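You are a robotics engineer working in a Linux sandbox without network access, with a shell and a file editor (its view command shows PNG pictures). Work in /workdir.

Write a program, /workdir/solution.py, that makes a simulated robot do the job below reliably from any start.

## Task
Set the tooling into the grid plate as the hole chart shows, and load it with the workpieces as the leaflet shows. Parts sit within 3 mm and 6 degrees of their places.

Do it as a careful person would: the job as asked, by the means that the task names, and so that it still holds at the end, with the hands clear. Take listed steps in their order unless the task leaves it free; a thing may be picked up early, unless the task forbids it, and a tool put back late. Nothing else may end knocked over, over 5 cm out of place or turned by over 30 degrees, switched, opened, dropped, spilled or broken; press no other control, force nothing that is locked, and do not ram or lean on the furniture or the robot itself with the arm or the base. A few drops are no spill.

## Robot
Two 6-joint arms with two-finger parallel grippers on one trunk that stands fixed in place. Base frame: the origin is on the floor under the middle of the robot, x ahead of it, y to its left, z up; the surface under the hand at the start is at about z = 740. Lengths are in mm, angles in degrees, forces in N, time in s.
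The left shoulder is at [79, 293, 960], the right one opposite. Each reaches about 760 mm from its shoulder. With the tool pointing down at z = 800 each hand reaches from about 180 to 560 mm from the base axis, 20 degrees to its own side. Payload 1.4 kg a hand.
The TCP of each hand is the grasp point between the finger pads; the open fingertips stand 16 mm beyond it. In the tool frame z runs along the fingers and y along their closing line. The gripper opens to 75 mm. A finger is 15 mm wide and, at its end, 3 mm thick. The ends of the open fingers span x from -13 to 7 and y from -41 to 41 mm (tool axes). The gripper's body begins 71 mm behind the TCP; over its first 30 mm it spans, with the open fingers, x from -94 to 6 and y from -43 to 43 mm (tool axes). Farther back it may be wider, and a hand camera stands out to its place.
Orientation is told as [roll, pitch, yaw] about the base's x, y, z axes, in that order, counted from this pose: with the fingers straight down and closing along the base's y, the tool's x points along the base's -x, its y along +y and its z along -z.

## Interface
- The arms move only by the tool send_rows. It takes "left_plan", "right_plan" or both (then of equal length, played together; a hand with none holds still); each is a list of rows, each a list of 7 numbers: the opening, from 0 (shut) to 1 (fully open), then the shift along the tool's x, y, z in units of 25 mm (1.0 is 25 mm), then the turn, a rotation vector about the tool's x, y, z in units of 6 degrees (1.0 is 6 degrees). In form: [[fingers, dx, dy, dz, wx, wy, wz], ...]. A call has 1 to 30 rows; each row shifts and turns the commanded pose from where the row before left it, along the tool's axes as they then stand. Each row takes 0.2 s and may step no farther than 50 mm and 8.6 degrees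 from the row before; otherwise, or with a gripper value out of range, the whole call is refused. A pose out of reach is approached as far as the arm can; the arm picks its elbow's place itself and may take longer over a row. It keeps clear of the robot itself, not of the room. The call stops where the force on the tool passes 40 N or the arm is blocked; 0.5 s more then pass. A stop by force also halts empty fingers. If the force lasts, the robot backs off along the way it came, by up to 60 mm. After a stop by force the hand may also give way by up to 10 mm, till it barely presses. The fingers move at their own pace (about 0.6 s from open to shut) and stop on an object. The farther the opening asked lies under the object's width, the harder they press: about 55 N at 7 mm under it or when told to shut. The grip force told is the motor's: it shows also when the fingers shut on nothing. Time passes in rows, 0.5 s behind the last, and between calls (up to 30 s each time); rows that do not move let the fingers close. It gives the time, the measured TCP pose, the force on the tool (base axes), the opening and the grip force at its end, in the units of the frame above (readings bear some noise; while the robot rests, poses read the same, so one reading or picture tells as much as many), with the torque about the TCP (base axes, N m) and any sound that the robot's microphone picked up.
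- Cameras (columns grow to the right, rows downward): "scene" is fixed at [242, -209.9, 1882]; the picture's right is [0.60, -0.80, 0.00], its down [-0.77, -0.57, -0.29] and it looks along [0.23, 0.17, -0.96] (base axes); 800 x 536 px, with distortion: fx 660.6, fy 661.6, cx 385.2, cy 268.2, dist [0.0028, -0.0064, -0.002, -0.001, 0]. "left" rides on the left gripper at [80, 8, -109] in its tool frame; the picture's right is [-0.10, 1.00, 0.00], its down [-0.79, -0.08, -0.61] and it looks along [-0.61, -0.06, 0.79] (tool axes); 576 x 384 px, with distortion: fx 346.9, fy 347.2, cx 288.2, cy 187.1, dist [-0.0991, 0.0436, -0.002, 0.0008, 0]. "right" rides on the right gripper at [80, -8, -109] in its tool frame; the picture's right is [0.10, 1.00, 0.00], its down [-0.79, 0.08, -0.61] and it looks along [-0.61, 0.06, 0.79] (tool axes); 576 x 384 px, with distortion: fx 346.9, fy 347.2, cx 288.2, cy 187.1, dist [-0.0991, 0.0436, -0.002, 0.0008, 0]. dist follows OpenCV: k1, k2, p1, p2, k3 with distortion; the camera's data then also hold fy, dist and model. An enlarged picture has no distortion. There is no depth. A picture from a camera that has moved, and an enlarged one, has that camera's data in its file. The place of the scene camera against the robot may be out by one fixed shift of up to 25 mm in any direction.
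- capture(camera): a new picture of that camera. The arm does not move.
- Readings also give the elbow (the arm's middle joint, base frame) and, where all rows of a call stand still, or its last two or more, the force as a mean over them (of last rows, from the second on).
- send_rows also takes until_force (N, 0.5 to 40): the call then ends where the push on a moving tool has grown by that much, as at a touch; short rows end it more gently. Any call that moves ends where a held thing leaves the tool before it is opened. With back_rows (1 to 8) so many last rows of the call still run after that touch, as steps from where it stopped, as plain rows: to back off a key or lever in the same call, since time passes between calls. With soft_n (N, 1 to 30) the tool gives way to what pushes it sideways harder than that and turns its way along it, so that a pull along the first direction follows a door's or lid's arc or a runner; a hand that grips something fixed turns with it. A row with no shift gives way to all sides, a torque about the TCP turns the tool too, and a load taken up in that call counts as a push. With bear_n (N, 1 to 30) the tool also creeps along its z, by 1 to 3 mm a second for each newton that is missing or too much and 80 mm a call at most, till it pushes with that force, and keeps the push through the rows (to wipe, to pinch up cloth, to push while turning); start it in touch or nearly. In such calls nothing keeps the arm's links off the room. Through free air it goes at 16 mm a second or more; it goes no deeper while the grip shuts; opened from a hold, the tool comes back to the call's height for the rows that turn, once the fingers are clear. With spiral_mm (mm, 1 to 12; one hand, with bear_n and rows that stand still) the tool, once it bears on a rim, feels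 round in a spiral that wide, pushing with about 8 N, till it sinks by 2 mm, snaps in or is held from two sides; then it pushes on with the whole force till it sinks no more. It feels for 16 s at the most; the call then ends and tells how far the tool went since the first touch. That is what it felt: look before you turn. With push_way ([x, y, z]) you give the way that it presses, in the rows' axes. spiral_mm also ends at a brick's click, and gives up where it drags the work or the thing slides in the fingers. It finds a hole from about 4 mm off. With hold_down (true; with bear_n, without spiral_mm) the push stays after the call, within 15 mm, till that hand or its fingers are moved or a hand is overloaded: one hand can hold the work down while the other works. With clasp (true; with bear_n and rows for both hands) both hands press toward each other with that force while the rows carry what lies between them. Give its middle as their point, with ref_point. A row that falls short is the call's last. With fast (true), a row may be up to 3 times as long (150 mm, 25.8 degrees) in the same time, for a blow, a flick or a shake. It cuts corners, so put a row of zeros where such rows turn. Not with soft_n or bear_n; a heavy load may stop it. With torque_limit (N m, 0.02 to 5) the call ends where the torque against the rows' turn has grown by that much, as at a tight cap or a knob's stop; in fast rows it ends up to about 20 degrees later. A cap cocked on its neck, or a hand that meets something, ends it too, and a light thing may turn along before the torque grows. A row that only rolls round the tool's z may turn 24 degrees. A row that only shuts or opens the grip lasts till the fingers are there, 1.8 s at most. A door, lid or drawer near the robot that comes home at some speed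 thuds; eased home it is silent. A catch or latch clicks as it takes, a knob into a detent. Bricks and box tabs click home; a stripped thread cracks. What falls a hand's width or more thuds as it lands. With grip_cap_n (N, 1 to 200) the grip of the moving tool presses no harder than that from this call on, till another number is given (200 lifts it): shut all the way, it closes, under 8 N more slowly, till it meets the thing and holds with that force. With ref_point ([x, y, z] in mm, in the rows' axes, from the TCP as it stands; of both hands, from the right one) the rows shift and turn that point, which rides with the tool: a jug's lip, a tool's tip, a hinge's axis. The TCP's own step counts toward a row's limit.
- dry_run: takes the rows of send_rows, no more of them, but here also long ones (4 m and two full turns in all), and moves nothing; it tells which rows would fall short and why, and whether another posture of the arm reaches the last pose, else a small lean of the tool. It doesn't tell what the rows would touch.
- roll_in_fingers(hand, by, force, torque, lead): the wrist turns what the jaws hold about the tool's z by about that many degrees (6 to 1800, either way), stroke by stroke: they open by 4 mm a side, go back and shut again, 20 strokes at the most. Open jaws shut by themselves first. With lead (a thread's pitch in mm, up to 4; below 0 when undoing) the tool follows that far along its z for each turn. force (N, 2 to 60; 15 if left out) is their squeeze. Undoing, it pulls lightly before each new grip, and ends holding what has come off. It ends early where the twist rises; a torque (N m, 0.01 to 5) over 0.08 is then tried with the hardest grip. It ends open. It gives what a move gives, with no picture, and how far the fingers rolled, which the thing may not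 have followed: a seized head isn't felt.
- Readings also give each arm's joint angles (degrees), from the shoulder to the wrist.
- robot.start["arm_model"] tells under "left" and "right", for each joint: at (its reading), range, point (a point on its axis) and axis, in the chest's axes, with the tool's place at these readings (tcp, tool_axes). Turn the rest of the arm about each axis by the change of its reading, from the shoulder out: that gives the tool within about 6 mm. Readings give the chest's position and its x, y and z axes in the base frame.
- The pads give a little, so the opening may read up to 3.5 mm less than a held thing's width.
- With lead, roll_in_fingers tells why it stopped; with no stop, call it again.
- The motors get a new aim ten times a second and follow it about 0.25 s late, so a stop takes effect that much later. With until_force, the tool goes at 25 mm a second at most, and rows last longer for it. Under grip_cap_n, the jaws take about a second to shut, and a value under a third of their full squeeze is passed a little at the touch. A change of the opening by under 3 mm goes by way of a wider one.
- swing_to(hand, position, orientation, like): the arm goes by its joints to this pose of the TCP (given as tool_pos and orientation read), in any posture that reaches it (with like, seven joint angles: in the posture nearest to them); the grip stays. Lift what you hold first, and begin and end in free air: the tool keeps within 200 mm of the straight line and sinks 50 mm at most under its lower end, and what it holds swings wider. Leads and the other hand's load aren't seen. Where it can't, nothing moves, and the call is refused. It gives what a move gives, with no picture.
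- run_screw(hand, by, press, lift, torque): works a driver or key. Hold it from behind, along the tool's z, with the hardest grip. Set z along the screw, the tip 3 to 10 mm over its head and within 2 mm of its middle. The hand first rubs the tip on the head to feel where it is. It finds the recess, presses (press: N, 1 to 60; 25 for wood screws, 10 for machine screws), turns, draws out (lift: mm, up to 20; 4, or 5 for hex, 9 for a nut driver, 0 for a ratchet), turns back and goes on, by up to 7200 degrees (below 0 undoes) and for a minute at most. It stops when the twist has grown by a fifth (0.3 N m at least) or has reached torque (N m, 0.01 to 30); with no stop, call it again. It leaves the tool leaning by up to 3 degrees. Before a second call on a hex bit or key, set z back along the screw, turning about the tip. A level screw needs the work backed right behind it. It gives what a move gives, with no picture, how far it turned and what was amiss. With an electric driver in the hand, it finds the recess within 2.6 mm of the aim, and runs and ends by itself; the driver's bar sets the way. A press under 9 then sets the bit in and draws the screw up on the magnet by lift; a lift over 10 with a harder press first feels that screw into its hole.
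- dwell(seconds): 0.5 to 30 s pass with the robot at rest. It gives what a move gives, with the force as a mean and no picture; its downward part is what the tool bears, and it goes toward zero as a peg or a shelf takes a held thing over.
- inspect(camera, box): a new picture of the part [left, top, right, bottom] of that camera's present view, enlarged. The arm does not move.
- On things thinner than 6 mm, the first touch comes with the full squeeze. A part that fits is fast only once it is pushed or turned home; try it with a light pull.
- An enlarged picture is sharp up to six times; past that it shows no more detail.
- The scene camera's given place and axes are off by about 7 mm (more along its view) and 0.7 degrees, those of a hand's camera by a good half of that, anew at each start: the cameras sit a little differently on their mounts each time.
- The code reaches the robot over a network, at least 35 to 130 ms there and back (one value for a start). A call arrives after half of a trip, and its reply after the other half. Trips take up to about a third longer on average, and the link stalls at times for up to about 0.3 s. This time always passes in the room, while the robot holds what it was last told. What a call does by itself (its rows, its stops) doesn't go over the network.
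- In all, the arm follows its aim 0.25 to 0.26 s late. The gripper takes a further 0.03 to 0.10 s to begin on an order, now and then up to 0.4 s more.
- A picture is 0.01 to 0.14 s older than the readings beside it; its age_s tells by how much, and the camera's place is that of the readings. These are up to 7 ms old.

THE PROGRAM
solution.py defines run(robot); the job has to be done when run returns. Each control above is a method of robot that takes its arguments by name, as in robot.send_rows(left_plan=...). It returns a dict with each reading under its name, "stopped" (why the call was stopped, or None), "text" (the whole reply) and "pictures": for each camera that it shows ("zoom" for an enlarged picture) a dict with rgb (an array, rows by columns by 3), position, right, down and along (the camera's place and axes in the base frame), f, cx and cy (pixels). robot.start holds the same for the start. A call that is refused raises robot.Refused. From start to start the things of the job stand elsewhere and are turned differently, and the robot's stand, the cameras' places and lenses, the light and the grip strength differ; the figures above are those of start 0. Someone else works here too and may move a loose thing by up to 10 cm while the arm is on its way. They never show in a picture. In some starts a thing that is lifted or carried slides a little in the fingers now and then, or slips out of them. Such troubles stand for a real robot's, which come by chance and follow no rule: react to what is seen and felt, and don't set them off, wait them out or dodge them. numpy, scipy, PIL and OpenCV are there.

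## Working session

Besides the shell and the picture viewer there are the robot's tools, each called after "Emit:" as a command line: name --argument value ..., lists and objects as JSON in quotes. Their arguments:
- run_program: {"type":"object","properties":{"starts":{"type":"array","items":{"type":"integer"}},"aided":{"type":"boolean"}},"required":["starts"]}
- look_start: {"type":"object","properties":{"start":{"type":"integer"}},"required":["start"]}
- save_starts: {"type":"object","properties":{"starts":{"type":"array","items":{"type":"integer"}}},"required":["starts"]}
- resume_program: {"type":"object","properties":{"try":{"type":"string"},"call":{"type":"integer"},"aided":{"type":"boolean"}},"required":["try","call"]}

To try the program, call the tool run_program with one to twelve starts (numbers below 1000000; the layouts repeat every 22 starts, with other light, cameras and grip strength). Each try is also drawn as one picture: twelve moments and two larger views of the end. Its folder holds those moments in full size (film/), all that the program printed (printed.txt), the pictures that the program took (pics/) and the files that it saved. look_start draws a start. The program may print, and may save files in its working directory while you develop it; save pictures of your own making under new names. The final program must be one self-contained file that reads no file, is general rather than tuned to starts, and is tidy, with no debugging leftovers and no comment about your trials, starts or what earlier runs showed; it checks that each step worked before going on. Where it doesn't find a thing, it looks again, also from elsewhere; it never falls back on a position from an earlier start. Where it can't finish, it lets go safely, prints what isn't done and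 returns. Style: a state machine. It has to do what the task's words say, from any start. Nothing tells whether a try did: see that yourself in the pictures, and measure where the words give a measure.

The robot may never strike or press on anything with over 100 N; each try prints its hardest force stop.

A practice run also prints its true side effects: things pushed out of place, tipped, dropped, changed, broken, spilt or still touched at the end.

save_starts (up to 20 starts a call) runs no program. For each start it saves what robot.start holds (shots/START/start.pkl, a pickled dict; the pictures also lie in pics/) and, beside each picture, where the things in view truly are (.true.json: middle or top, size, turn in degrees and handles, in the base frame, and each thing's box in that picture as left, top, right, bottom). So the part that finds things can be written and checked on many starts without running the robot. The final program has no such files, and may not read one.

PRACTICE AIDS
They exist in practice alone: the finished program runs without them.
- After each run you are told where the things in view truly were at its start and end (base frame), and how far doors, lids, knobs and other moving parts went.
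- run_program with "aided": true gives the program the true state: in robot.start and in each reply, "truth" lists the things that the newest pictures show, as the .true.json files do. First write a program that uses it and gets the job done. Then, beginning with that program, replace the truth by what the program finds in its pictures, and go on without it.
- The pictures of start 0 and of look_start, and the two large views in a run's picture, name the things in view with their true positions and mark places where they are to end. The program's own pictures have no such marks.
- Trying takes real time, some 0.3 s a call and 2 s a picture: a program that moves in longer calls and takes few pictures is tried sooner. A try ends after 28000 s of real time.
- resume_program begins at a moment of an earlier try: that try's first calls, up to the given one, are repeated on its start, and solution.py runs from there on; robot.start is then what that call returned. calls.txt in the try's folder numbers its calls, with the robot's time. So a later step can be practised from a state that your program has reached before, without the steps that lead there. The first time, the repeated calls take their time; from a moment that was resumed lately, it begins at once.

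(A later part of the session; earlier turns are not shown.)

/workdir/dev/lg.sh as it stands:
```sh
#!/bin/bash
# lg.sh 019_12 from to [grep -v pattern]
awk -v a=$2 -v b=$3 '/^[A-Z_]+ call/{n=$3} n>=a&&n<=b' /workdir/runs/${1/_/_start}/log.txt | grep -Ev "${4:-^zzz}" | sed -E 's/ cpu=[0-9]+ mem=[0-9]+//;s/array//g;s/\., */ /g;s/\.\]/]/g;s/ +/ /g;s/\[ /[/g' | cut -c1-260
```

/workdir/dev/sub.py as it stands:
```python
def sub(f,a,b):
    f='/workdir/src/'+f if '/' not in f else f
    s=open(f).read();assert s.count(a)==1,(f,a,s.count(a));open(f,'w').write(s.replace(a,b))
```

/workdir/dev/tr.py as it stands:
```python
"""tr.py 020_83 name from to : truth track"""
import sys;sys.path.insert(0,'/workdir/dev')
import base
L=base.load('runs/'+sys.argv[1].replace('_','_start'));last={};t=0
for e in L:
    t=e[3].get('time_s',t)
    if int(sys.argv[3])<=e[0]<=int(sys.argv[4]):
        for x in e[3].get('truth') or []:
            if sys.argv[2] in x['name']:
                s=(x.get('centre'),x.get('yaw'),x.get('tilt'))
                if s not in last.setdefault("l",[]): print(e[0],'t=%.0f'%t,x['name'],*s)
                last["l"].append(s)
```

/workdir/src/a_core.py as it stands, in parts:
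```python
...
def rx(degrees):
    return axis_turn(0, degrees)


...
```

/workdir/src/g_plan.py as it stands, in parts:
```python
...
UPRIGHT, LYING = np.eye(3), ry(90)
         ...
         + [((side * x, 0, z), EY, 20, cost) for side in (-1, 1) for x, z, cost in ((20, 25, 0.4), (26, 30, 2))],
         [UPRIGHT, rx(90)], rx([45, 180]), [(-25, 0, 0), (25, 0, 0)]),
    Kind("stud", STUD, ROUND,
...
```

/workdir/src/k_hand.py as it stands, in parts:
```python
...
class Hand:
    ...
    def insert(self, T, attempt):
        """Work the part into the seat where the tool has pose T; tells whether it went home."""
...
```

```bash
cd /workdir; cat src/l_run.py src/j_job.py
```

```text
from k_hand import *  # dev
# ------------------------------------------------------------ the state machine

State = enum.Enum("State", "FIND_PLATE CALIBRATE SURVEY CHOOSE EXAMINE SEARCH PLAN PICK CARRY PUT "
                           "VERIFY RECOVER FINAL_CHECK FINISH DONE")
PATIENCE = 20


class Job:
    """Each state is the method of its name, which returns the next state."""

    def __init__(self, robot):
        self.robot, self.cell, self.steps = robot, Cell(robot), leaflet()
        self.places = [place for step in self.steps for place in step]
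        self.place = self.part = self.arm = self.hand = self.leg = self.target = None
        self.surveys = self.attempts = self.stops = self.checks = 0

    def run(self):
        state = State.FIND_PLATE
        while state is not State.DONE:
            REC.state(self, state)  # dev
            if REC.t > 2000: break  # dev
            try:
                state = getattr(self, state.name.lower())()
            except (Stopped, self.robot.Refused):
                REC.say("STOP", [f.name for f in traceback.extract_tb(sys.exc_info()[2])[1:]], sys.exc_info()[1], self.arm and self.arm.q.round())  # dev
                self.stops += 1
                state = State.RECOVER if self.stops < 60 else State.FINISH if self.stops < 64 else State.DONE
        undone = [place.name for place in self.places if place.part is None]
        print("Not done: " + ", ".join(undone) if undone else "All parts are in place.")

    def loose(self, kind=None):
        placed = [place.part for place in self.places]
        return [part for part in self.cell.parts if kind in (part.kind, None) and part not in placed]

    def missing(self):
        """The kinds of the parts whose whereabouts aren't known."""
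        wanted = collections.Counter(place.kind for place in self.places)
        return list((wanted - collections.Counter(part.kind for part in self.cell.parts)).elements())

    def open_steps(self):
        """The steps that are left, each with the places that can still be filled."""
        steps, given_up = [], []
        for step in self.steps:
            empty = [place for place in step if place.part is None]
            given_up += [place for place in empty
                         if place.tries >= PATIENCE or any(base.bears(place) for base in given_up)]
            steps.append([place for place in empty if place not in given_up])
        return [step for step in steps if step]

    def coming_before(self, place):
        """The bodies that have to be set in before a place has its turn."""
        earlier = itertools.takewhile(lambda step: place not in step, self.open_steps())
        return [(other.kind.shape, other.T) for step in earlier for other in step]

    def failed(self, state):
        self.part.failures += 1
        return state

    def measure(self, part, views):
        """Fit a part's pose anew to some views."""
        cell, shape, fits = self.cell, part.kind.shape, []
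        for size in np.arange(0, 5, 0.08):
            guess = (nudged(part.T, cell.random.normal(0, size, 6) * [4, 4, 1.5, 5, 5, 8]) if size < 2.5
                     else cell.scattered(part.kind, part.T[:3, 3]))
            fits += [cell.fit(shape, guess @ pose(rx(flip)), views, (min(5 + size, 7), 2.5, 1.2, 1.2), part)
                     for flip in (0, 180)]
            if size > 0.5 and max(fit.support for fit in fits) > SURE + 0.05:
                break
        fit = max(fits, key=lambda fit: fit.support + (0.02 * fit.T[2, 2] + sum(5 * knurl_lead(view, fit.T) for view in views)
                                                       if shape in KNOBS.values() else 0))
        REC.say("  measure", part.kind.name, "%.2f/%.2f" % tuple(max(f.support for f in fits[k::2]) for k in (0, 1)), fit.T[:3, 3], fit.T[:3, 3] - part.T[:3, 3], "tilt %.0f" % angle_between(fit.T[:3, 2], EZ), len(views))  # dev
        REC.note(tag="measured", k=part.kind.name, T=fit.T, views=len(views))  # dev
        part.support = fit.support
        if fit.support > 0.3:
            bottom = apply(fit.T, shape.corners)[:, 2].min()
            part.T = shifted(fit.T, -bottom * (bottom < 3) * EZ)

    def look_for_missing(self, points):
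        """Search above some points of the table; doubtful finds get a close look."""
        cell = self.cell
        finder = Finder(cell, cell.survey(points[cell.random.permutation(len(points))[:700]]))
        if not cell.tints:
            finder.find_fixtures()
        for part in finder.find(self.missing(), points):
            REC.say("  found", part.kind.name, part.T[:3, 3].round(), "%.2f" % part.support)  # dev
            if part.kind in self.missing():
                if part.support < SURE:
                    self.measure(part, cell.close_views(cell.nearest_arm(part.T[:3, 3]), part))
                if part.support > SURE - 0.02 * self.surveys:
                    cell.parts.append(part)

    def find_plate(self):
        for arm in self.cell.arms:
            arm.move(arm.parked)
        return State.CALIBRATE if self.cell.find_plate() else State.FINISH

    def calibrate(self):
        return State.SURVEY if all(map(self.cell.calibrate, self.cell.arms)) else State.FINISH

    def survey(self):
        self.look_for_missing(self.cell.table_points(4))
        self.surveys += 1
        return State.SURVEY if self.missing() and self.surveys < 2 else State.CHOOSE

    def choose(self):
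        """Take the next place of the leaflet and a part for it.

        Parts that would get hemmed in, or that hinder the grasp on another, are fetched first.
        """
        steps, early = self.open_steps(), []
        if not steps:
            return State.FINAL_CHECK if self.checks < 3 else State.FINISH
        for step in steps:
            for place, part in ((place, part) for place in step for part in self.loose(place.kind)):
                if part.urgent is None:
                    coming = self.coming_before(place) + [(other.kind.shape, other.T) for other in step]
                    part.urgent = hemmed_in(self.cell, part, coming)
                if part.urgent and step is not steps[0] and place.tries < 5:
                    early.append((place, part))
        if early:
            self.place, self.part = max(early, key=lambda pair: pair[1].urgent)
            self.arm = self.cell.nearest_arm(self.part.T[:3, 3])
            return State.EXAMINE
        self.place, options = min(steps[0], key=lambda place: place.tries // 6), []
        for part in self.loose(self.place.kind):
            cost, legs = next(plans(self.cell, part, self.place, []))
            in_the_way = norm((part.T - self.place.T)[:2, 3]) < part.kind.shape.radius
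            options.append((min(cost, 20) + 4 * part.failures - 30 * part.urgent - 100 * in_the_way, part,
                            legs[0][0] if legs else self.cell.nearest_arm(part.T[:3, 3])))
        if not options:
            self.place.tries += 5
            return State.SURVEY
        _, self.part, self.arm = min(options, key=lambda option: option[0])
        return State.EXAMINE

    def examine(self):
        self.place.tries += 1
        if self.place.tries >= PATIENCE:
            return State.CHOOSE
        self.measure(self.part, self.cell.close_views(self.arm, self.part))
        if self.part.support < SURE - 0.03 - 0.012 * min(self.place.tries, 8):
            return self.failed(State.SEARCH)
        if self.coming_before(self.place):
            return State.PLAN if self.part.urgent else State.CHOOSE
        if self.place.holds(self.part.T):
            self.place.fill(self.part)
            return State.CHOOSE
        return State.PLAN

    def search(self):
        """Look for a part around the spot where it was last known to be."""
        self.cell.parts.remove(self.part)
        points = self.cell.table_points(4)
        self.look_for_missing(points[norm(points[:, :2] - self.part.T[:2, 3]) < 115 + self.part.kind.shape.radius])
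        return State.CHOOSE

    def plan(self):
        for other in hindrances(self.cell, self.part, self.loose()):
            if other.urgent != 2 and self.place.tries < 10:
                other.urgent = 2
                return State.CHOOSE
        ways, known = plans(self.cell, self.part, self.place, self.coming_before(self.place)), []
        for bearable, way in zip((8, 20, 20, np.inf), ways):
            known.append(way)
            cost, legs = min(known, key=lambda way: way[0])
            if cost < bearable:
                self.leg, self.arm = legs[0], legs[0][0]
                REC.say("  plan %.1f" % cost, [(a.side, s1.T[:3, 3].round() if s1 else "anyhow 0 0 0", a.model.angles(s0.choice(a, g)[0]).round(), s1 and a.model.angles(s1.choice(a, g)[0]).round()) for a, g, s0, s1 in legs], np.array([w[0] for w in known]))  # dev
                return State.PICK
        self.place.tries += 5
        return self.failed(State.CHOOSE)

    def pick(self):
        arm, grasp, start, end = self.leg
        tool, opening = start.choice(arm, grasp)
        self.hand, self.attempts = Hand(self.cell, arm, self.part), 0
        self.part.tried.append(tool)
        if not self.hand.reach_for(tool, opening) and self.part.failures % 2 == 0:
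            return self.failed(State.EXAMINE)
        if not self.hand.grip(tool, start.kind.grasps[grasp], start.kind.widths[grasp]):
            self.hand.release(opening)
            return self.failed(State.EXAMINE)
        if end and self.place.holds(end.T):
            self.place.tried.append(end.choice(arm, grasp)[0])
        self.hand.lift(HOVER)
        return State.CARRY

    def carry(self):
        """Take the part to where the plan has it go or, if the hold doesn't allow that, to the mat."""
        hand = self.hand
        if not hand.gripping:
            return State.RECOVER
        hand.look_at_hold()
        trusted = self.attempts < 6 and self.part.support > 0.44 - 0.02 * self.place.tries
        wanted = self.leg[3] if trusted else None
        self.target = destination(self.cell, self.arm, self.part, self.part.kind.held_as(hand.hold, hand.width), wanted)
        REC.say("  target", self.target.T[:3, 3].round(), self.target.seat, "%.1f" % self.target.costs.min())  # dev
        hand.travel(self.target.choice(self.arm, 0)[0], EZ)
        return State.PUT

    def put(self):
        hand, (tool, opening) = self.hand, self.target.choice(self.arm, 0)
        if not hand.gripping:
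            return State.RECOVER
        self.attempts += 1
        if hand.look_at_hold() > 4 and self.attempts < 9:
            return State.CARRY
        goal = self.part.kind.nearest_twin(self.target.T, tool @ hand.hold)
        if not (self.target.seat and hand.depth):
            hand.set_down(goal @ inverse(hand.hold))
        elif not hand.insert(goal @ inverse(hand.hold), self.attempts - 1):
            return State.PUT if self.attempts < 6 else self.failed(State.CARRY)
        self.part.T, self.part.urgent, self.part.tried = goal, None, []
        hand.release(opening)
        return State.VERIFY if self.place.holds(self.part.T) else State.EXAMINE

    def verify(self):
        """Check from where the hand let go that the part sits in its place."""
        view = self.cell.rig.look(self.arm.side, apply(self.part.T, self.part.kind.shape.corners), 20)
        if not self.place.shown_by(self.cell, self.part, [self.cell.register(view)]):
            return State.EXAMINE
        self.place.fill(self.part)
        return State.CHOOSE

    def recover(self):
        """Get clear after a move was stopped or a part was lost."""
        hand = self.hand
        for arm in self.cell.arms:
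            arm.anchor()
        if hand is None:
            return State.CHOOSE if self.surveys else State.CALIBRATE if self.cell.fixtures else State.FIND_PLATE
        if hand.hold is None:
            if hand.tool[2, 3] < 70:
                hand.release(max(hand.arm.grip, hand.width + GAPE))
            return self.failed(State.CHOOSE)
        self.attempts += 2
        if hand.gripping and self.attempts < 13:
            hand.lift(np.clip(90 - hand.tool[2, 3], 2, HOVER))
            return State.CARRY
        self.part.T = hand.below()
        if hand.gripping:
            hand.glide(self.part.T @ inverse(hand.hold), 20)
        hand.release(hand.width + GAPE)
        return self.failed(State.SEARCH)

    def final_check(self):
        """Look at the plate again; a part that bears another is shown by that one."""
        cell, arm = self.cell, self.cell.nearest_arm(PLATE.middle)
        quarters = [slab(80, 110, 25, 50, at=at) for at in itertools.product((-40, 45), (-60, 60))]
        views = [cell.register(cell.rig.look(arm.side, quarter, 12))
                 for _ in cell.vantages(arm, HOLES + 30 * EZ, (300, 380), 3) for quarter in quarters]
        filled = [place for place in self.places if place.part]
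        doubtful = [place for place in filled
                    if not any(map(place.bears, filled)) and not place.shown_by(cell, place.part, views)]
        for place in doubtful:
            place.part = None
        self.checks += 1
        return State.CHOOSE if doubtful else State.FINISH

    def finish(self):
        hand = self.hand
        if hand and hand.hold is not None:
            hand.glide(hand.below() @ inverse(hand.hold), 20)
            hand.release(hand.width + GAPE)
        for arm in self.cell.arms:
            self.cell.park(arm)
        return State.DONE


def run(robot):
    robot = Rec(robot)  # dev
    Job(robot).run()
from i_find import *  # dev
# ---------------------------------------------------------------------- the job


class Place:
    """Where a part belongs: at a height over the plate, midway between holes of the chart, and on what."""

    def __init__(self, name, holes, height=-PIN, base=None, R=UPRIGHT, aside=0):
        self.name, self.kind, self.base = f"{name} at {holes}", KINDS[name], base
        self.part, self.tries, self.tried = None, 0, []
        middle = np.mean([HOLES[9 * (int(row) - 1) + "ABCDEFGHJ".index(column)] for column, row in holes.split("-")], 0)
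        self.T = resting(self.kind.shape, R, middle + [0, aside, height])

    def bears(self, other):
        return other.base == self.kind.name and norm((other.T - self.T)[:2, 3]) < 2 * PITCH

    def holds(self, T):
        error = difference(self.kind.nearest_twin(T, self.T), self.T)
        return norm(error[:3]) < 2.8 and norm(error[3:]) < 5.5

    def shown_by(self, cell, part, views):
        fit = Fit(self.kind.shape, self.T, spread_of(1.5, 1.5, 1.5, 2, 2, 2), views, cell.things(part))
        REC.say("  shown", self.name, "%.2f" % fit.support, difference(fit.T, self.T))  # dev
        REC.note(tag="shown", k=part.kind.name, T=fit.T, views=len(views))  # dev
        return fit.support > SURE - 0.05 and self.holds(fit.T)

    def fill(self, part):
        self.part, part.T = part, self.T


def leaflet():
    """The steps in their order; the places of one step may be filled in any order."""
    return [[Place("vee block", holes) for holes in ("A5-A7", "D5-D7")],
            [Place("stud", hole) for hole in ("A3", "D3", "A2", "D2")],
            [Place("mandrel", hole) for hole in ("J6", "F5")],
            [Place("knob nest", "F2-J2")],
            [Place("shaft", "A6-D6", 11.3, "vee block", rx(90))],
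            [Place("nameplate", "A2-D3", 16, "stud")],
            [Place("black ring", "J6", 12, "mandrel"), Place("brass ring", "F5", 12, "mandrel")],
            [Place(f"{colour} knob", "F2-J2", 7, "knob nest", aside=y) for colour, y in zip(KNOBS, (35, 0, -35))]]


def free_spots(cell, part):
    """Spots on the mat, far apart and with room around them, where a part may be set down."""
    points = cell.table_points(20)
    edges = np.vstack([apply(T, shape.edges[:, :3]) for shape, T in cell.things(part)])
    room = cKDTree(edges[:, :2]).query(points[:, :2])[0] * (cell.ground(points) == 0)
    reach = np.array([norm(points[:, :2] - arm.model.base[:2, 3]) for arm in cell.arms])
    ahead = apply(inverse(cell.trunk), points)[:, 0]
    inland = np.minimum(points - cell.mat.min(0), cell.mat.max(0) - points)[:, :2].min(1)
    worth = np.minimum(room - part.kind.shape.radius, 45) - reach.max(0) / 25
    usable = (room > part.kind.shape.radius + 12) & (ahead > 250) & (inland > 70) & (reach.min(0) < 600)
    spots = []
    for point in points[usable][np.argsort(-worth[usable])]:
        if all(norm(point - spot) > 90 for spot in spots):
            spots.append(point)
    return spots[:14]


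def stations_on_mat(cell, part, kind, arms, rests, leeway=0.0):
    for spot, rest in itertools.product(free_spots(cell, part), rests):
        upright = rest is UPRIGHT
        span = 1 if upright and kind.round else 180 if upright or kind.name == "shaft" else 360
        cost = 4 + 3 * (upright and len(kind.pins) > 0) + 6 * (kind.name == "mandrel")
        for R in rz(np.arange(0, span, 22.5)) @ rest:
            yield Station(kind, resting(kind.shape, R, spot), arms, cost, leeway=leeway)


def stations_in_plate(cell, part, coming):
    kind = part.kind
    others = [other.body for other in cell.parts if other is not part] + coming
    if len(kind.pins) == 1:
        for hole in HOLES[(HOLES[:, 0] % 75 == 0) & (HOLES[:, 1] % 50 == 0)]:
            if gaps_to(others, np.append(hole + 10 * EZ, 0)[None], 30)[0] > kind.shape.half[0] + 10:
                yield Station(kind, resting(kind.shape, UPRIGHT, hole - PIN * EZ), cell.arms, 4, seat=True)


def source(cell, part, leeway=1.0, kind=None):
    """The station for picking a part up, rather in other ways than those that were tried in vain."""
    station = Station(kind or part.kind, part.T, cell.arms, leeway=leeway)
    station.shun(part.tried)
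    station.check(cell.obstacles(part))
    return station


def makeshift_source(cell, part):
    """The station for pinching a part anyhow; random pinches are bred from the best ones."""
    random, tools = cell.random, []
    for arm in cell.arms:
        pitch, lean, roll = random.uniform([-70, -50, -114], [20, 50, 114], (60000, 3)).T
        R = rz(heading(part.T[:3, 3] - arm.model.base[:3, 3])) @ ry(pitch) @ rx(lean) @ rz(roll) @ DOWN
        trials = pose(R, apply(part.T, random.choice(part.kind.shape.skin[:, :3], (len(R), 2)).mean(1))) @ pose(p=-PAD)
        clear = apply(trials, HAND_BALLS[-1, :3])[:, 2] > HAND_BALLS[-1, 3]
        tools += list(trials[clear & (joint_room(arm.model.angles(trials)) > 2)])
    tools = random.permutation(np.reshape(tools, (-1, 4, 4)))[:20000]
    for leeway in (12, 8, 5, 3):
        station = source(cell, part, leeway, part.kind.pinched_by(inverse(part.T) @ tools))
        best = station.tools[np.argsort(station.options.min(0))[:60]]
        tools = (best[:, None] @ pose(turn(random.normal(0, 3.5, (120, 3))), random.normal(0, 2, (120, 3)))).reshape(-1, 4, 4)
    return station


def away_from(start, surcharge):
    """Cost and legs for just picking a part up; it then goes wherever its hold allows."""
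    cost = start.costs.min(initial=np.inf)
    holds = np.argwhere(np.isfinite(start.costs) & (start.costs == cost))
    return cost + surcharge, [(start.arms[arm], grasp, start, None) for arm, grasp in holds[:1]]


def hemmed_in(cell, part, coming):
    """Whether the coming bodies would make a part much harder to pick up than it is now."""
    station = source(cell, part)
    cost = station.costs.min()
    station.check(coming)
    if np.isfinite(cost):
        return station.costs.min() > max(cost + 2, 8)
    return part.T[0, 3] > 0 and abs(part.T[1, 3]) < 2 * PLATE.half[1]


def hindrances(cell, part, others):
    """Those of some other parts without which a part would be much easier to pick up."""
    cost = source(cell, part).costs.min()
    for other in others:
        if cost > 10 and 0 < norm((other.T - part.T)[:2, 3]) < 250 and source(cell, other).costs.min() < 10:
            station = Station(part.kind, part.T, cell.arms, leeway=1.0)
            station.check([(shape, T) for shape, T in cell.obstacles(part) if T is not other.T])
            if station.costs.min() < min(cost - 4 - 2 * len(part.tried), 14):
                yield other


def plans(cell, part, place, coming):
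    """Ever more elaborate ways (cost, legs) toward a place; if bodies are coming first, they include a stop."""
    kind, bodies, start = part.kind, cell.obstacles(part) + coming, source(cell, part)
    seat, stops = Station(kind, place.T, cell.arms, seat=True), []
    seat.shun(place.tried)
    yield cheapest_legs([start, seat], bodies, not coming)
    if np.isfinite(start.costs).any():
        stops = [*stations_on_mat(cell, part, kind, cell.arms, kind.rests), *stations_in_plate(cell, part, coming)]
    cost, legs = cheapest_legs([start, *stops, seat], bodies, not coming)
    yield cost, legs
    onward = max(cost - start.costs.min() + (1 if legs[1:] else 5), 12) if legs else 12
    yield away_from(source(cell, part, 3.5), onward)
    yield away_from(makeshift_source(cell, part), onward + 2)


def destination(cell, arm, part, held, wanted):
    """The station for a part that is held in a given way: the wanted one, or else one on the mat."""
    as_it_is = (arm.tool @ inverse(held.grasps[0]))[:3, :3]
    for stations in ([Station(held, wanted.T, [arm], seat=wanted.seat, leeway=2)] if wanted else [],
                     stations_on_mat(cell, part, held, [arm], held.rests, 2),
                     stations_on_mat(cell, part, held, [arm], [as_it_is], 8)):
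        for station in sorted(stations, key=lambda station: station.cost + station.costs.min()):
            station.check(cell.obstacles(part))
            if np.isfinite(station.costs.min()):
                return station
    raise Stopped("there is nowhere to put the part")
```

```bash
cd /workdir && dev/lg.sh 030_254 325 520 "zzzz" | cut -c1-220 | head -90
```

```text
VERIFY call 331 t=397 vee block at A5-A7
 shown vee block at A5-A7 0.85 [0.6 0.06 0.07 0. -0.16 -0.08]
CHOOSE call 332 t=397 vee block at A5-A7
EXAMINE call 332 t=397 vee block at D5-D7
 measure vee block 0.80/0.35 [72.65 469.38 17.54] [-0.01 -1.37 0.63] tilt 0 2
PLAN call 336 t=404 vee block at D5-D7
 plan 12.5 [('left', ([-185 465 18]), ([21 59 -18 -80 10 10]), ([31 25 48 -107 24 28])), ('left', ([50 25 30]), ([49 32 29 -72 -33 -68]), ([-24 56 -16 -71 13 19]))] [14.37 12.48]
PICK call 336 t=404 vee block at D5-D7
 settle [0.47 -0.87 0.92] load 0.0 -0.3
 sight 0.79 [1.21 -3.15 0.12] 1 q3 -19
 align 2.46
 sight 0.79 [0.51 -1.86 -0.33] 1 q3 -19
 align 1.01
 glide [-4.34 -1.73 -6.16] [-0.28 0.94 -0.1 ] [-2.2 -0.9 0.9]
 glide [-0.4 -1.55 -2.79] [-0.01 0.03 -0.12] [1.8 0.5 -1.2]
 glide [-1.57 -1.44 -3.31] [-0.12 0.31 -0.11] [-1.4 -0.4 0.6]
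 glide [-0.73 -1.04 -1.77] [-0.11 0.28 -0.07] [-0.7 -0.7 -0.9]
 opening 65.8 of 66
 glide [-0.49 0.38 3.67] [0.09 0.08 -0.14] [2.1 0.2 -4.5]
CARRY call 349 t=428 vee block at D5-D7
 hold 0.77 (first 0.77) [0.6 0.29 -0.59 0.08 -0.15 -0. ] opening 65.8
 target [-185. 465. 18] False 0.9
STOP ['carry', 'travel', 'go', 'move', 'play'] stopped in row 7 (left hand): the held thing left the tool; the commanded pose is now the measured one [25. 33. 7. -79. 16. 17]
RECOVER call 351 t=430 vee block at D5-D7
 glide [-1.37 -0.13 -3.83] [-0.2 0.41 0.01] [3. 1.1 -0.6]
SEARCH call 356 t=436 vee block at D5-D7
CHOOSE call 389 t=459 vee block at D5-D7
SURVEY call 389 t=459 vee block at D5-D7
 found stud [25. 498. 5] 0.42
 measure stud 0.30/0.30 [25.23 499.09 7.01] [0.39 1.04 2.21] tilt 49 2
 found vee block [19. 503. 25] 0.32
 measure vee block 0.24/0.26 [38.8 503.33 15.45] [20.11 -0.09 -9.85] tilt 6 2
CHOOSE call 498 t=587 vee block at D5-D7
SURVEY call 498 t=587 vee block at D5-D7
 found stud [-86. 133. 17] 0.75
 found stud [210. 39. 16] 0.33
 found vee block [23. 506. 18] 0.33
 measure vee block 0.29/0.30 [24.16 503.93 24.9 ] [1.43 -2.16 6.79] tilt 3 2
```

```bash
cd /workdir && cat src/i_find.py; cat dev/se.py
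```

```text
from h_cell import *  # dev
# ---------------------------------------------------------------- finding things

# A tint is (log red/green, log blue/green), counted from the plate's grey.
TINTS = {"red": (1.1, -0.1), "orange": (0.52, -0.92), "brass": (0.12, -0.72), "blue": (-0.5, 0.6),
         "green": (-0.88, -0.54)}
COLOURS = [*TINTS, "black", "steel"]
BLACK, STEEL, BARE, GREY, HIDDEN = range(len(TINTS), len(TINTS) + 5)


def cover(view, size, pieces, scale=0.5, origin=(0, 0), grow=0):
    """A mask of where convex pieces show in a scaled picture that begins at origin."""
    mask = np.zeros(size, np.uint8)
    for points in pieces:
        pixels = (view.project(points[view.depth(points) > 15]) - origin) * scale
        if len(pixels) > 2:
            cv2.fillConvexPoly(mask, cv2.convexHull(pixels.round().astype(np.int32)), 1)
    return widened(mask, grow)


def widened(mask, pixels):
    disc = cv2.getStructuringElement(cv2.MORPH_ELLIPSE, (2 * abs(pixels) + 1,) * 2)
    return (cv2.dilate if pixels > 0 else cv2.erode)(mask.astype(np.uint8), disc) > 0


def opened(mask, pixels):
    return widened(widened(mask, -pixels), pixels)


def pieces_of(*bodies):
    return [apply(T, points) for shape, T in bodies for points in shape.pieces]


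def pick(image, pixels, outside):
    """The image's values at the nearest pixels."""
    x, y = np.moveaxis(pixels.round().astype(int), -1, 0)
    inside = (x >= 0) & (y >= 0) & (x < image.shape[1]) & (y < image.shape[0])
    return np.where(inside, image[y * inside, x * inside], outside)


class Finder:
    """Sorts the pixels of some views by colour and explains them with shapes."""

    def __init__(self, cell, views):
        self.cell, self.views, self.labels = cell, views, {}
        self.trace = []  # dev

    def tint_and_light(self, view, colours=None):
        colours = cv2.pyrDown(view.rgb) if colours is None else colours
        colours = (colours.astype(np.float32) + 3) / (self.cell.greys[view.camera] + 3)
        return np.log(colours[..., ::2] / colours[..., 1:2]), colours.max(-1)

    def tints_at(self, points):
        """The tint of each point in each view; not a number where the view doesn't show it."""
        tints = []
        for view in self.views:
            pixels = view.project(points)
            tint = self.tint_and_light(view, view.sample(pixels, 2))[0]
            hand = cover(view, view.size[::-1] // 2, pieces_of(*view.own_hand), grow=6)
            tints.append(np.where(pick(hand, pixels / 2, True)[..., None], np.nan, tint).astype(np.float16))
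        return np.array(tints)

    def find_fixtures(self):
        """Learn the tints and the extent of the mat, and where the trays and cards stand."""
        cell, step = self.cell, 5
        x, y = np.meshgrid(np.arange(-460, 300, step), np.arange(-760, 760, step))
        points = np.stack([x, y, 0 * x], -1)
        tints = self.tints_at(points)
        cell.tints = {name: np.nanmedian(tints[:, area].reshape(-1, 2).astype(float), 0) for name, area in (
            ("mat", (abs(x + 190) < 60) & (abs(y) < 500)), ("tray", (abs(x) < 60) & (abs(abs(y) - 272) < 70)))}
        seen = np.isfinite(tints[..., 0]).sum(0) + 1e-3
        mat = sum(norm(tint - cell.tints["mat"]) < 0.06 for tint in tints) / seen
        beyond = np.append(y[(mat > 0.7).sum(1) < 8, 0], [-760, 760])
        front = x[0, np.argmax((mat > 0.7).sum(0) > 30)]
        cell.mat = np.column_stack(grid(np.linspace(front + 15, 300, 30), np.linspace(
            beyond[beyond < 0].max() + 20, beyond[beyond > 0].min() - 20, 60), 0))
        white = sum(norm(tint - cell.tints["tray"]) < 0.1 for tint in tints) / seen - mat
        for name, (shape, T) in list(cell.fixtures.items())[1:]:
            foot = shape.edges[shape.edges[:, 2] + shape.middle[2] < 0.5, :3] + shape.middle
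            inward = EX if shape is CARD else -unit(foot)
            dx, dy, yaw = grid(*((range(-30, 130, 4), range(-80, 81, 8), range(-16, 17)) if shape is CARD
                                 else (range(-48, 49, 4), range(-48, 49, 4), range(-10, 11, 2))))
            poses = pose(rz(yaw), apply(T, -shape.middle) + np.column_stack([dx, dy, 0 * dx]))
            score = sum(np.sign(depth) * pick(white, (apply(poses, (foot + depth * inward)[::2]) - points[0, 0])[..., :2] / step,
                                              0).sum(1) for depth in (-14, -5, 5, 14))
            T = poses[np.argmax(score)] @ pose(p=shape.middle)
            fit = Fit(shape, T, spread_of(8, 8, 0.01, 0.01, 0.01, 2), self.views, reaches=(12, 6, 3))
            cell.fixtures[name] = shape, fit.T

    def label(self, view):
        """What each pixel of the halved picture shows."""
        cell, (tint, light) = self.cell, self.tint_and_light(view)

        def shows(pieces, grow=0):
            return cover(view, light.shape, pieces, grow=grow)

        plate, tool_tray, work_tray, *others = pieces_of(*cell.fixtures.values())
        top = shows([piece[piece[:, 2] > 10] for piece in (tool_tray, work_tray)], -2)
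        field = shows([slab(165, 215, PLATE_TOP, PLATE_TOP)]) & ~shows(HOLES[:, None] + circle(5.5, 0, count=8), 1)
        holes = shows(HOLES[:, None] + circle(3, 0, count=8))
        on_plate, mat = shows([plate], 2), ~shows([plate, tool_tray, work_tray], 2)
        shine = np.minimum(light / np.where(mat, 0.72, 1.05), 1.1).astype(np.float32)
        light = light / cv2.morphologyEx(shine, cv2.MORPH_CLOSE, np.ones((int(45 * view.f / view.eye[2]) | 1,) * 2))
        off_mat = norm(tint - cell.tints["mat"]) > np.maximum(0.6 * norm(tint), 0.09)
        off_tray = cv2.blur(tint - cell.tints["tray"], (3, 3)) @ unit(-cell.tints["tray"]) > 0.04
        glint = light - cv2.medianBlur((light * 100).astype(np.uint8), 31) / 100
        off_plate = field & opened((glint > 0.11) | (glint < -0.15), 1) | widened(opened(holes & (glint > -0.12), 1), 2)
        black = (light < 0.24) | (light < 0.54) & np.where(top, off_tray, off_mat)
        black = np.where(on_plate, opened(black, int(2.4 * view.f / view.eye[2] + 1)), opened(black, 1))
        steel = mat & off_mat | top & off_tray | off_plate
        labels = np.select([black, steel, mat | top | field], [BLACK, STEEL, BARE], GREY)
        gaps = norm(tint[..., None, :] - np.array([*TINTS.values(), 1.6 * cell.tints["mat"], (0.05, -0.1)], np.float32))
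        labels = np.where((gaps.argmin(-1) < len(TINTS)) & (light > 0.2), gaps.argmin(-1), labels)
        foreign = shows(others + pieces_of(*view.own_hand), 2) | mat & ~shows([cell.mat])
        foreign |= shows([apply(T, shape.edges[:, :3]) for shape, T in cell.robot_bodies()], 4)
        self.labels[view] = np.where(foreign & (labels >= BLACK) | shows(others[2:]), HIDDEN, labels).astype(np.uint8)

    def explain(self, body):
        for view, labels in self.labels.items():
            labels[cover(view, labels.shape, pieces_of(body), grow=2)] = HIDDEN

    def warm_points(self, points, colours):
        """For each colour, the points where most of the views show it."""
        seen = np.array([pick(labels, view.project(points) / 2, np.uint8(HIDDEN))
                         for view, labels in self.labels.items()])
        voters = {colour: (seen < (GREY if colour == STEEL else HIDDEN)).sum(0) for colour in colours}
        return [points[2 * (seen == colour).sum(0) > np.maximum(voters[colour], 2)] for colour in colours]

    def best_views(self, point, most=6):
        """The views that show the point best, from different sides."""
        views, around = list(self.labels), point + np.vstack([circle(8, 0, count=8), circle(30, 0, count=8)])
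        sights = np.array([view.eye - point for view in views])
        worth = np.array([(pick(self.labels[view], view.project(around) / 2, HIDDEN) != HIDDEN).mean() ** 2 * view.f
                          for view in views]) / norm(sights)
        chosen = []
        while len(chosen) < most and worth.max() > 0.05:
            chosen.append(views[worth.argmax()])
            worth *= np.minimum(angle_between(sights, sights[worth.argmax()]) / 30, 1)
        return chosen

    def guesses(self, kind, votes, point):
        """For each way that a kind may lean, the pose near point that gets most votes, with these."""
        reach = kind.shape.radius + 4
        patches = [Patch(view, image, point, reach, 20) for view, image in votes.items()]
        steps = np.linspace(-0.8, 0.8, 27) * reach
        places = np.column_stack(grid(point[0] + steps, point[1] + steps, np.arange(1, 52, 2.5)))
        places = places[places[:, 2] > self.cell.ground(places)]
        spots = [patch.spots(places) for patch in patches]
        ground = self.cell.ground(places)
        for lean in kind.leans:
            bottom = places[:, 2] + (kind.shape.corners @ lean[2]).min()
            afloat = np.where(bottom > -3, 0.5 * bottom + 4 * np.minimum(abs(bottom), abs(bottom - ground)), np.inf)
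            span = 1 if kind.round and abs(lean[2, 2]) > 0.999 else 360
            options = []
            for R in rz(np.arange(0, span, 12 if kind.shape.radius > 35 else 30)) @ lean:
                score = np.mean([patch.scores(kind.shape, R)[spot] for patch, spot in zip(patches, spots)], 0) - afloat
                options.append((score.max(), kind, pose(R, places[score.argmax()])))
            yield max(options, key=lambda option: option[0])

    def match(self, kinds, colour, point, views):
        """The kind and the fit that best explain a colour around a point, and their votes."""
        cell, worth = self.cell, np.full(HIDDEN + 1, -0.2, np.float32)
        worth[[STEEL, BARE, GREY, HIDDEN, colour]] = (0, -0.18, -0.03, 0, 1) if colour == STEEL else (0.2, -1, -0.7, 0, 1)
        votes = {view: worth[self.labels[view]] for view in views}
        for view, image in votes.items():
            before = point + unit((view.eye - point) * [1, 1, 0]) * 25
            if cell.ground(before) > cell.ground(point):
                screen = min(pieces_of(*cell.fixtures.values())[:3], key=lambda piece: norm(piece.mean(0) - before))
                image[cover(view, image.shape, [screen]) & (image < 0)] = 0
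        guesses = [guess for kind in kinds for guess in self.guesses(kind, votes, point)]
        patches = [Patch(view, image, point, 60, 50) for view, image in votes.items()]
        top, results = max(score for score, _, _ in guesses), []
        guesses = [(kind, T) for score, kind, T in guesses if score > top - 0.3 * abs(top) - 60]
        for attempt in range(16):
            for kind, T in guesses:
                guess = (shifted(T, cell.random.normal(0, 3.5 * min(attempt, 1), 3)) if attempt < 6
                         else cell.scattered(kind, T[:3, 3]))
                fit = cell.fit(kind.shape, guess, views, (9, 5, 2.5, 1.2)[1 - attempt % 2:])
                results.append((kind, fit, np.mean([patch.score(kind.shape, fit.T) for patch in patches])))
            if max(fit.support for _, fit, _ in results) > SURE + 0.05:
                break
        top = max(score for _, _, score in results)
        self.last = results  # dev
        return max(results, key=lambda result: result[1].support + 0.4 * result[2] / (abs(top) + 150))

    def find(self, kinds, points):
        """Parts of the given kinds above the given points of the table, the surest first."""
        for view in self.views:
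            self.label(view)
        for part in self.cell.parts:
            self.explain(part.body)
        found, colours = [], sorted({COLOURS.index(kind.shape.colour) for kind in kinds})
        space = np.vstack([points + z * EZ for z in range(7, 50, 9)])
        space = space[(space[:, 2] > self.cell.ground(space) - 1.5) & ~self.cell.behind_card(space)]
        for colour, warm in zip(colours, self.warm_points(space, colours)):
            alike = [kind for kind in kinds if kind.shape.colour == COLOURS[colour]]
            for _ in range(4 + 2 * len(alike)):
                warm = self.warm_points(warm, [colour])[0]
                near = max(cKDTree(warm).query_ball_point(warm, 16), key=len, default=[])
                if not alike or len(near) < (5 if colour == STEEL else 30):
                    break
                point = warm[near].mean(0)
                warm = warm[norm(warm - point) > 9]
                views = self.best_views(point)
                if len(views) < 2:
                    continue
                kind, fit, score = self.match(list(dict.fromkeys(alike)), colour, point, views)
                self.trace.append((point, len(near), score, kind, fit, self.last))  # dev
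                likely = fit.support > 0.3 and score > (20 if colour == STEEL else 150)
                if likely and not self.cell.behind_card(fit.T[:3, 3]):
                    found.append(Part(kind, fit.T, fit.support))
                    self.explain((kind.shape, fit.T))
                    if fit.support > SURE:
                        alike.remove(kind)
        return sorted(found, key=lambda part: -part.support)


class Patch:
    """A view's votes in a square around a point, scaled so that reach mm are half pixels."""

    def __init__(self, view, votes, point, reach, half):
        self.view, self.point, self.half, self.area = view, point, half, (reach / half) ** 2
        self.scale, self.middle = view.depth(point) / view.f * half / reach, view.project(point)
        warp = np.column_stack([2 * self.scale * np.eye(2), 2 * half - self.middle * self.scale])
        self.votes = cv2.warpAffine(votes, warp, (4 * half + 1,) * 2) * self.area

    def mask(self, shape, T, half):
        return cover(self.view, (2 * half + 1,) * 2, pieces_of((shape, T)), self.scale,
                     self.middle - half / self.scale)

    def score(self, shape, T):
        return self.votes[self.mask(shape, T, 2 * self.half)].sum()

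    def scores(self, shape, R):
        """The score of a turned shape for each of its shifts across the patch."""
        mask = self.mask(shape, pose(R, self.point), self.half)
        return cv2.matchTemplate(self.votes.astype(np.float32), mask.astype(np.float32), cv2.TM_CCORR).ravel()

    def spots(self, places):
        """Which of these scores belong to the given places."""
        shifts = ((self.view.project(places) - self.middle) * self.scale).round().astype(int)
        return (np.clip(shifts, -self.half, self.half) + self.half) @ [1, 2 * self.half + 1]
"""se.py run_start:call : replay the search/survey that begins at that call"""
import sys;sys.path.insert(0,'/workdir/dev')
from v import *
np.set_printoptions(precision=1,suppress=True,linewidth=200)
ims=[]
for a in sys.argv[1:]:
    r,n=a.split(':');n=int(n);run='runs/'+r.replace('_','_start');L=base.load(run)
    i=[k for k,e in enumerate(L) if e[1]=='note' and e[2].get('state') in('SEARCH','SURVEY') and e[0]==n][-1];w=L[i][2];c=cell_at(run,w);V=[]
    for e in L[i+1:]:
        if e[1]=='inspect':
            last=e
            if e[2]['box'][1]!=0 or e[2]['box'][3]!=200: break
        if e[1]=='note' and 'view' in e[2]: V.append(mk(run,(last,e[2])))
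    pts=c.table_points(4)
    if w['state']=='SEARCH':
        p=c.parts.pop(w['part']);pts=pts[norm(pts[:,:2]-p.T[:2,3])<115+p.kind.shape.radius]
    want=collections.Counter(p.kind for s in leaflet() for p in s);miss=list((want-collections.Counter(p.kind for p in c.parts)).elements())
    F=Finder(c,V)
    if not c.tints: F.find_fixtures()
    print(a,len(V),[(p.kind.name,p.T[:3,3].round().tolist(),"%.2f"%p.support) for p in F.find(miss,pts)])
    for pt,k,s,kind,fit,res in F.trace[:6]:
        print('   ',pt,k,'%.0f'%s,fit.T[:3,3],'%.2f tilt %.0f'%(fit.support,angle_between(fit.T[:3,2],EZ)))
    for pt,k,s,kind,fit,res in sorted(F.trace,key=lambda t:-t[4].support)[:1]:
        for e in (fit.edges*4)[:4]:
            v=e.view;ims.append(crop(v,kind.shape,fit.T,150,1.8));F.label(v);u=copy.copy(v);u.rgb=cv2.resize(LUT[F.labels[v]],None,fx=2,fy=2,interpolation=0);ims.append(crop(u,kind.shape,fit.T,150,1.8,False))
mont(ims,8)
```

```bash
cd /workdir && cat src/h_cell.py
```

```text
from g_plan import *  # dev
# ---------------------------------------------------- the table and looking at it

CLUTTER = Shape([("black", slab(3000, 3000, 0, 55))], spacing=500)
TRUNK = Shape([("black", slab(160, 160, 0, 700))], spacing=100)


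def standing(shape, x=0.0, y=0.0, yaw=0.0):
    """A body whose own coordinates have their origin on the table at x, y."""
    return shape, pose(rz(yaw), [x, y, 0]) @ pose(p=shape.middle)


def resting(shape, R, point):
    return pose(R, point - (shape.corners @ R[2]).min() * EZ)


class Part:
    """A part of the job, where it was last seen."""

    def __init__(self, kind, T, support):
        self.kind, self.T, self.support = kind, T, support
        self.failures, self.urgent, self.tried = 0, None, []

    @property
    def body(self):
        return self.kind.shape, self.T


class Cell:
    """What is known of the table, and the arms' travel and looks over it."""

    def __init__(self, robot):
        self.rig, self.random = Rig(robot), np.random.default_rng(0)
        self.arms = list(self.rig.arms.values())
        self.fixtures, self.parts, self.greys, self.tints = {}, [], {}, {}
        self.mat = slab(880, 1360, 0, 0)

    @property
    def trunk(self):
        left, right = (arm.model.base[:3, 3] * [1, 1, 0] for arm in self.arms)
        return pose(rz(heading(left - right) - 90), (left + right) / 2) @ pose(p=-self.arms[0].origin * EX)

    def things(self, without=None):
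        return list(self.fixtures.values()) + [part.body for part in self.parts if part is not without]

    def ground(self, points):
        """Height of the table, the plate or a tray under each point."""
        heights = np.zeros(points.shape[:-1])
        for shape, T in list(self.fixtures.values())[:3]:
            over = (abs(apply(inverse(T), points)[..., :2]) < shape.half[:2]).all(-1)
            heights = np.where(over, shape.pieces[0][:, 2].max() + T[2, 3], heights)
        return heights

    def fit(self, shape, guess, views, reaches, without=None):
        """Fit a loose part's pose; sinking into the table, the plate or a tray counts against it."""
        fit = Fit(shape, guess, spread_of(4, 4, 4, 8, 8, 8), views, self.things(without), reaches)
        sunk = -gaps_to(self.things()[:3], placed_balls(fit.T, shape.pieces[0], 0), 0).min()
        fit.support -= 0.08 * max(sunk - 3.5, 0)
        return fit

    def scattered(self, kind, point):
        """A random pose in which a part might lie near a point."""
        spot = point + self.random.normal(0, 5, 3)
        R = rz(self.random.uniform(0, 360)) @ self.random.choice([*kind.rests[1:], *kind.leans])
        return resting(kind.shape, R, [*spot[:2], self.ground(spot)])

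    def robot_bodies(self):
        return [(shape, self.trunk @ T) for shape, T in (standing(PLATFORM, 40), standing(TRUNK))]

    def obstacles(self, without=None):
        return self.things(without) + self.robot_bodies()

    def go(self, arm, q, without=None, load=None, wary=False):
        """Travel to a posture; a wary arm keeps above anything that might lie about unseen."""
        waypoints = route(arm, q, [self.obstacles(without)] + wary * [[standing(CLUTTER)]], load)
        if waypoints is None:
            raise Stopped("there is no free way")
        arm.move(*waypoints, speed=25.0 if load else 40.0)

    def park(self, arm):
        if abs(arm.commanded - arm.parked).max() > 3:
            self.go(arm, arm.parked, wary=True)

    def take_post(self, arm, q):
        """Bring a hand's camera to rest in a posture; tells whether it got there."""
        self.park(self.rig.other(arm))
        arm.grip = FULL_OPENING
        try:
            self.go(arm, q, wary=True)
        except Stopped as stop:
            REC.say("post", stop, q)  # dev
            arm.anchor()
            return False
        return True

    def posts(self, arm, tools, margin):
        """Of the tool poses, the postures that are within reach and clear, and their indices."""
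        q = arm.model.angles(tools)
        chosen = np.flatnonzero((joint_room(q) > 2) & (q[:, 2] > -50) & (abs(q[:, 0]) < 75))
        room = clearance(arm, q[chosen], FULL_OPENING, self.obstacles() + [standing(CLUTTER)], margin)
        return q[chosen[room >= margin]], chosen[room >= margin]

    def views_for_plate(self):
        """Pictures that may show the plate: from the scene camera first, then from the hands."""
        for half, y in itertools.product((200, 140), (0, 150, -150, 280, -280)):
            yield self.rig.look("scene", slab(1.5 * half, 2 * half, 0, PLATE_TOP, at=(550, y)))
        for y, x in itertools.product((120, -120, 300, -300), range(440, 700, 40)):
            arm, target = self.arms[y < 0], np.array([x, y, PLATE_TOP])
            tools = looking_at(arm, target, heading(target - arm.model.base[:3, 3]), np.arange(65, 35, -5), 480)
            postures = self.posts(arm, tools[tools[:, 0, 3] < 440], 40)[0]
            if len(postures) and self.take_post(arm, postures[0]):
                yield self.rig.look(arm.side)

    def find_plate(self):
        """Move the frame of reference onto the plate."""
        for view in self.views_for_plate():
            given = view.T
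            if locate_by_lattice(view, trusted=False):
                middle, yaw = view.project(PLATE_TOP * EZ), heading((given @ inverse(view.T))[:3, 0])
                view.T = given
                self.rig.move_frame(inverse(pose(rz(yaw), view.at_height(middle, PLATE_TOP) * [1, 1, 0])))
                self.fixtures = {"plate": standing(PLATE), "tool tray": standing(TOOL_TRAY, 0, 272),
                                 "work tray": standing(WORK_TRAY, 0, -272),
                                 "chart": standing(CARD, 115, 230), "leaflet": standing(CARD, 115, -230)}
                return True
        return False

    def calibrate(self, arm, wanted=12):
        """Look at the plate from postures that differ as much as possible."""
        azimuth, elevation, distance, lift, roll = grid(range(-110, 111, 10), range(35, 76, 10),
                                                        (200, 260, 320, 400, 480), (5, 14), (-30, 0, 30))
        visited, greys = [], []
        while len(arm.model.samples) < wanted and len(visited) < 2 * wanted:
            known = len(arm.model.samples)
            tools = looking_at(arm, PLATE_TOP * EZ, azimuth, elevation, distance, lift, roll)
            if known < 2:
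                tools = tools[(distance >= 320) & (lift > 10) & (roll == 0)]
            q = self.posts(arm, tools, 45 if known < 4 else 25)[0]
            novelty = (norm((q[:, None] - visited) * [1.5, 1, 1, 1, 1, 0.7]).min(1) if visited
                       else -norm(q[:, 4:]))
            visited.append(q[np.argmax(novelty)])
            if self.take_post(arm, visited[-1]):
                view = self.rig.look(arm.side, HOLES, 50 if known < 4 else 20)
                measured = locate_by_lattice(view, trusted=known >= 4)
                if measured:
                    arm.model.learn(arm.q + arm.slack, *measured)
                    greys.append(plate_colour(view))
                    self.greys[arm.side] = np.median(greys, 0)
        REC.say("calibrated", len(arm.model.samples), len(visited))  # dev
        return len(arm.model.samples) >= wanted * 2 // 3

    def table_points(self, step):
        """Points of the table where a part could lie within reach."""
        low, high = self.mat.min(0), self.mat.max(0)
        x, y = grid(np.arange(low[0], 210, step), np.arange(low[1], high[1], step))
        points = np.column_stack([x, y, 0 * x])
        reach = np.min([norm(points[:, :2] - arm.model.base[:2, 3]) for arm in self.arms], 0)
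        return points[(apply(inverse(self.trunk), points)[:, 0] > 180) & (reach < 760)]

    def behind_card(self, points):
        local = CARD.middle + [apply(inverse(self.fixtures[name][1]), points) for name in ("chart", "leaflet")]
        return ((local[..., 0] > -2) & (abs(local[..., 1]) < CARD.half[1])).any(0)

    def survey(self, points):
        """Pictures that show each of the points from several sides."""
        options = []
        for arm in self.arms:
            bearing, reach, height, skew, elevation = grid(range(-70, 71, 14), (170, 260, 350, 440),
                                                           (290, 400), (-45, 0, 45), (55, 68, 81))
            bearing += self.random.uniform(-7, 7)
            eyes = (arm.model.base[:3, 3] * [1, 1, 0] + rz(bearing)[..., 0] * reach[:, None]
                    + height[:, None] * EZ)
            tools = looking_at(arm, eyes, bearing + skew, elevation, 0, 16)
            options += [(arm, q) for q in self.posts(arm, tools, 30)[0]]
        cameras = np.array([arm.model.tool(q) @ arm.model.mount for arm, q in options])
        local, sight = apply(inverse(cameras), points), cameras[:, None, :3, 3] - points
        flat = local[..., :2] / np.maximum(local[..., 2:], 1)
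        worth = (abs(flat[..., 0]) < 0.78) & (abs(flat[..., 1] + 0.31) < 0.19) & (unit(sight)[..., 2] > 0.66)
        worth = worth * np.minimum(420 / norm(sight), 1) ** 2
        worth /= worth.max(0) + 1e-9
        need, chosen = np.ones(len(points)), []
        while len(chosen) < 40 and (worth @ need).max() > 0.005 * len(points):
            best = np.argmax(worth @ need)
            chosen.append(options[best])
            need = np.maximum(need * (1 - 0.5 * worth[best]) - 0.1 * worth[best], 0)
            worth *= np.where(worth[best] > 0, np.minimum(angle_between(sight, sight[best]) / 25, 1), 1)
        views = []
        for arm, q in sorted(chosen, key=lambda option: (option[0].sign, option[0].sign * option[1][0])):
            if self.take_post(arm, q):
                views += [self.rig.inspect(arm.side, box) for box in ([0, 0, 0.52, 0.52], [0.48, 0, 1, 0.52])]
        return views

    def vantages(self, arm, points, distances, count, without=None):
        """Visit postures from which an arm sees the points from different sides."""
        target, things = points.mean(0), self.things(without)
        skew, elevation, distance, roll = grid(range(-90, 91, 15), range(32, 83, 10), distances, (-30, 0, 30))
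        azimuth = heading(target - arm.model.base[:3, 3]) + skew + self.random.uniform(-7, 7)
        tools = looking_at(arm, target, azimuth, elevation, distance, roll=roll)
        q, chosen = self.posts(arm, tools, 20)
        eyes = apply(tools[chosen], arm.model.mount[:3, 3])
        worth = np.array([1.01 - hidden_by(things, points, eye).mean() for eye in eyes]) ** 2 / distance[chosen]
        worth /= 1 + ((elevation[chosen] - 47) / 50) ** 2 + norm((q - arm.commanded) / 300) ** 2
        for _ in range(min(count + 2, len(q))):
            best = worth.argmax()
            worth *= np.minimum(angle_between(eyes - target, eyes[best] - target) / 50, 1)
            if count and self.take_post(arm, q[best]):
                count -= 1
                yield q[best]

    def close_views(self, arm, part):
        """Enlarged pictures of a part from two sides."""
        points = apply(part.T, part.kind.shape.skin[::4, :3])
        return [self.register(self.rig.look(arm.side, points, 16))
                for _ in self.vantages(arm, points, (170, 220, 290, 380), 2, part)]

    def nearest_arm(self, point):
        return min(self.arms, key=lambda arm: norm(point - arm.model.base[:3, 3]))

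    def register(self, view):
        """Correct the pose of a view by the plate's holes, if it shows enough of them."""
        shape, T = self.fixtures["plate"]
        if view.contains(view.project(HOLES)).sum() > 4:
            view.doubt = 0.02
            fit = Fit(shape, T, spread_of(1, 1, 1, 0.1, 0.1, 0.1), [view], self.things()[1:], (4, 2, 1))
            view.T, view.doubt = (T @ inverse(fit.T) @ view.T, 0.3) if fit.support > SURE else (view.T, 1.0)
        return view
```

```bash
cd /workdir && cat dev/sub.py dev/build.sh dev/p6.py && python - <<'E'
import sys;sys.path.insert(0,'dev')
from sub import sub
sub('src/g_plan.py','[UPRIGHT, rx(90)], rx([45, 180]),','[UPRIGHT, rx(90)], [rx(45), rx(180), LYING],')
E
python dev/se.py 030_254:389 030_254:356; python dev/tr.py 030_254 vee 345 360 | tail -12 | cut -c1-200
```

```text
def sub(f,a,b):
    f='/workdir/src/'+f if '/' not in f else f
    s=open(f).read();assert s.count(a)==1,(f,a,s.count(a));open(f,'w').write(s.replace(a,b))
#!/bin/bash
# usage: [FINAL=1] build.sh file...   (concatenate; '# dev' imports always dropped, other '# dev' lines only if FINAL)
cd /workdir; pat='^from .*  # dev$'; [ -n "$FINAL" ] && pat='  # dev$'
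for f in "$@"; do grep -v "$pat" $f; echo; echo; done | head -n -2 > solution.py; python -m py_compile solution.py
"""p6.py run_start:call place : full plans at a logged moment"""
import sys;sys.path.insert(0,'/workdir/dev')
from p5 import *
def show(c,p,goal,n=int(__import__("os").environ.get("N",2))):
    t=time.time()
    for cost,legs in itertools.islice(plans(c,p,goal,[]),n):
        print('  %.1f'%cost,[(a.side[0],'w%.0f'%s0.kind.widths[g],a.model.angles(s0.choice(a,g)[0]).round().astype(int)[2:].tolist(),s1 and (s1.T[:3,3].round().tolist(),round(angle_between(s1.T[:3,2],EZ)))) for a,g,s0,s1 in legs],'%.0fs'%(time.time()-t))
if __name__=='__main__':
  for a in sys.argv[1:]:
    a,name=a.split('/');c,p=at(a);print(a,p.kind.name,p.T[:3,3])
    show(c,p,[x for s in leaflet() for x in s if name in x.name][0])
030_254:389 66 [('stud', [24.0, 498.0, 6.0], '0.43'), ('vee block', [17.0, 503.0, 33.0], '0.39')]
    [ 26.8 513.2  33.9] 119 929 [ 17.1 502.6  32.9] 0.39 tilt 90
    [66.6 82.1 34. ] 11 -0 [63.  94.4 29.5] 0.59 tilt 87
    [192.7  -0.1  43. ] 7 9 [208.6 -21.6  13.5] 0.42 tilt 46
    [202.3  39.7  10. ] 6 147 [219.5  44.9   9.8] 0.40 tilt 81
    [-83.7 133.   22. ] 6 6 [-86.5 132.6  16.9] 0.75 tilt 0
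    [56.3 85.  41.5] 6 2 [52.1 94.  31.8] 0.45 tilt 91
030_254:356 88 [('vee block', [23.0, 505.0, 32.0], '0.77')]
    [ 35.  517.1  34.1] 120 1068 [ 23.5 505.1  32.2] 0.77 tilt 90
345 t=422 vee block [580.0, 170.0, 770.0] -90.0 0
345 t=422 vee block [602.0, 540.0, 758.0] 36.0 0
349 t=428 vee block [601.0, 540.0, 793.0] 36.0 0
351 t=430 vee block [552.0, 573.0, 773.0] 58.0 90
352 t=431 vee block [553.0, 574.0, 773.0] 58.0 90
```

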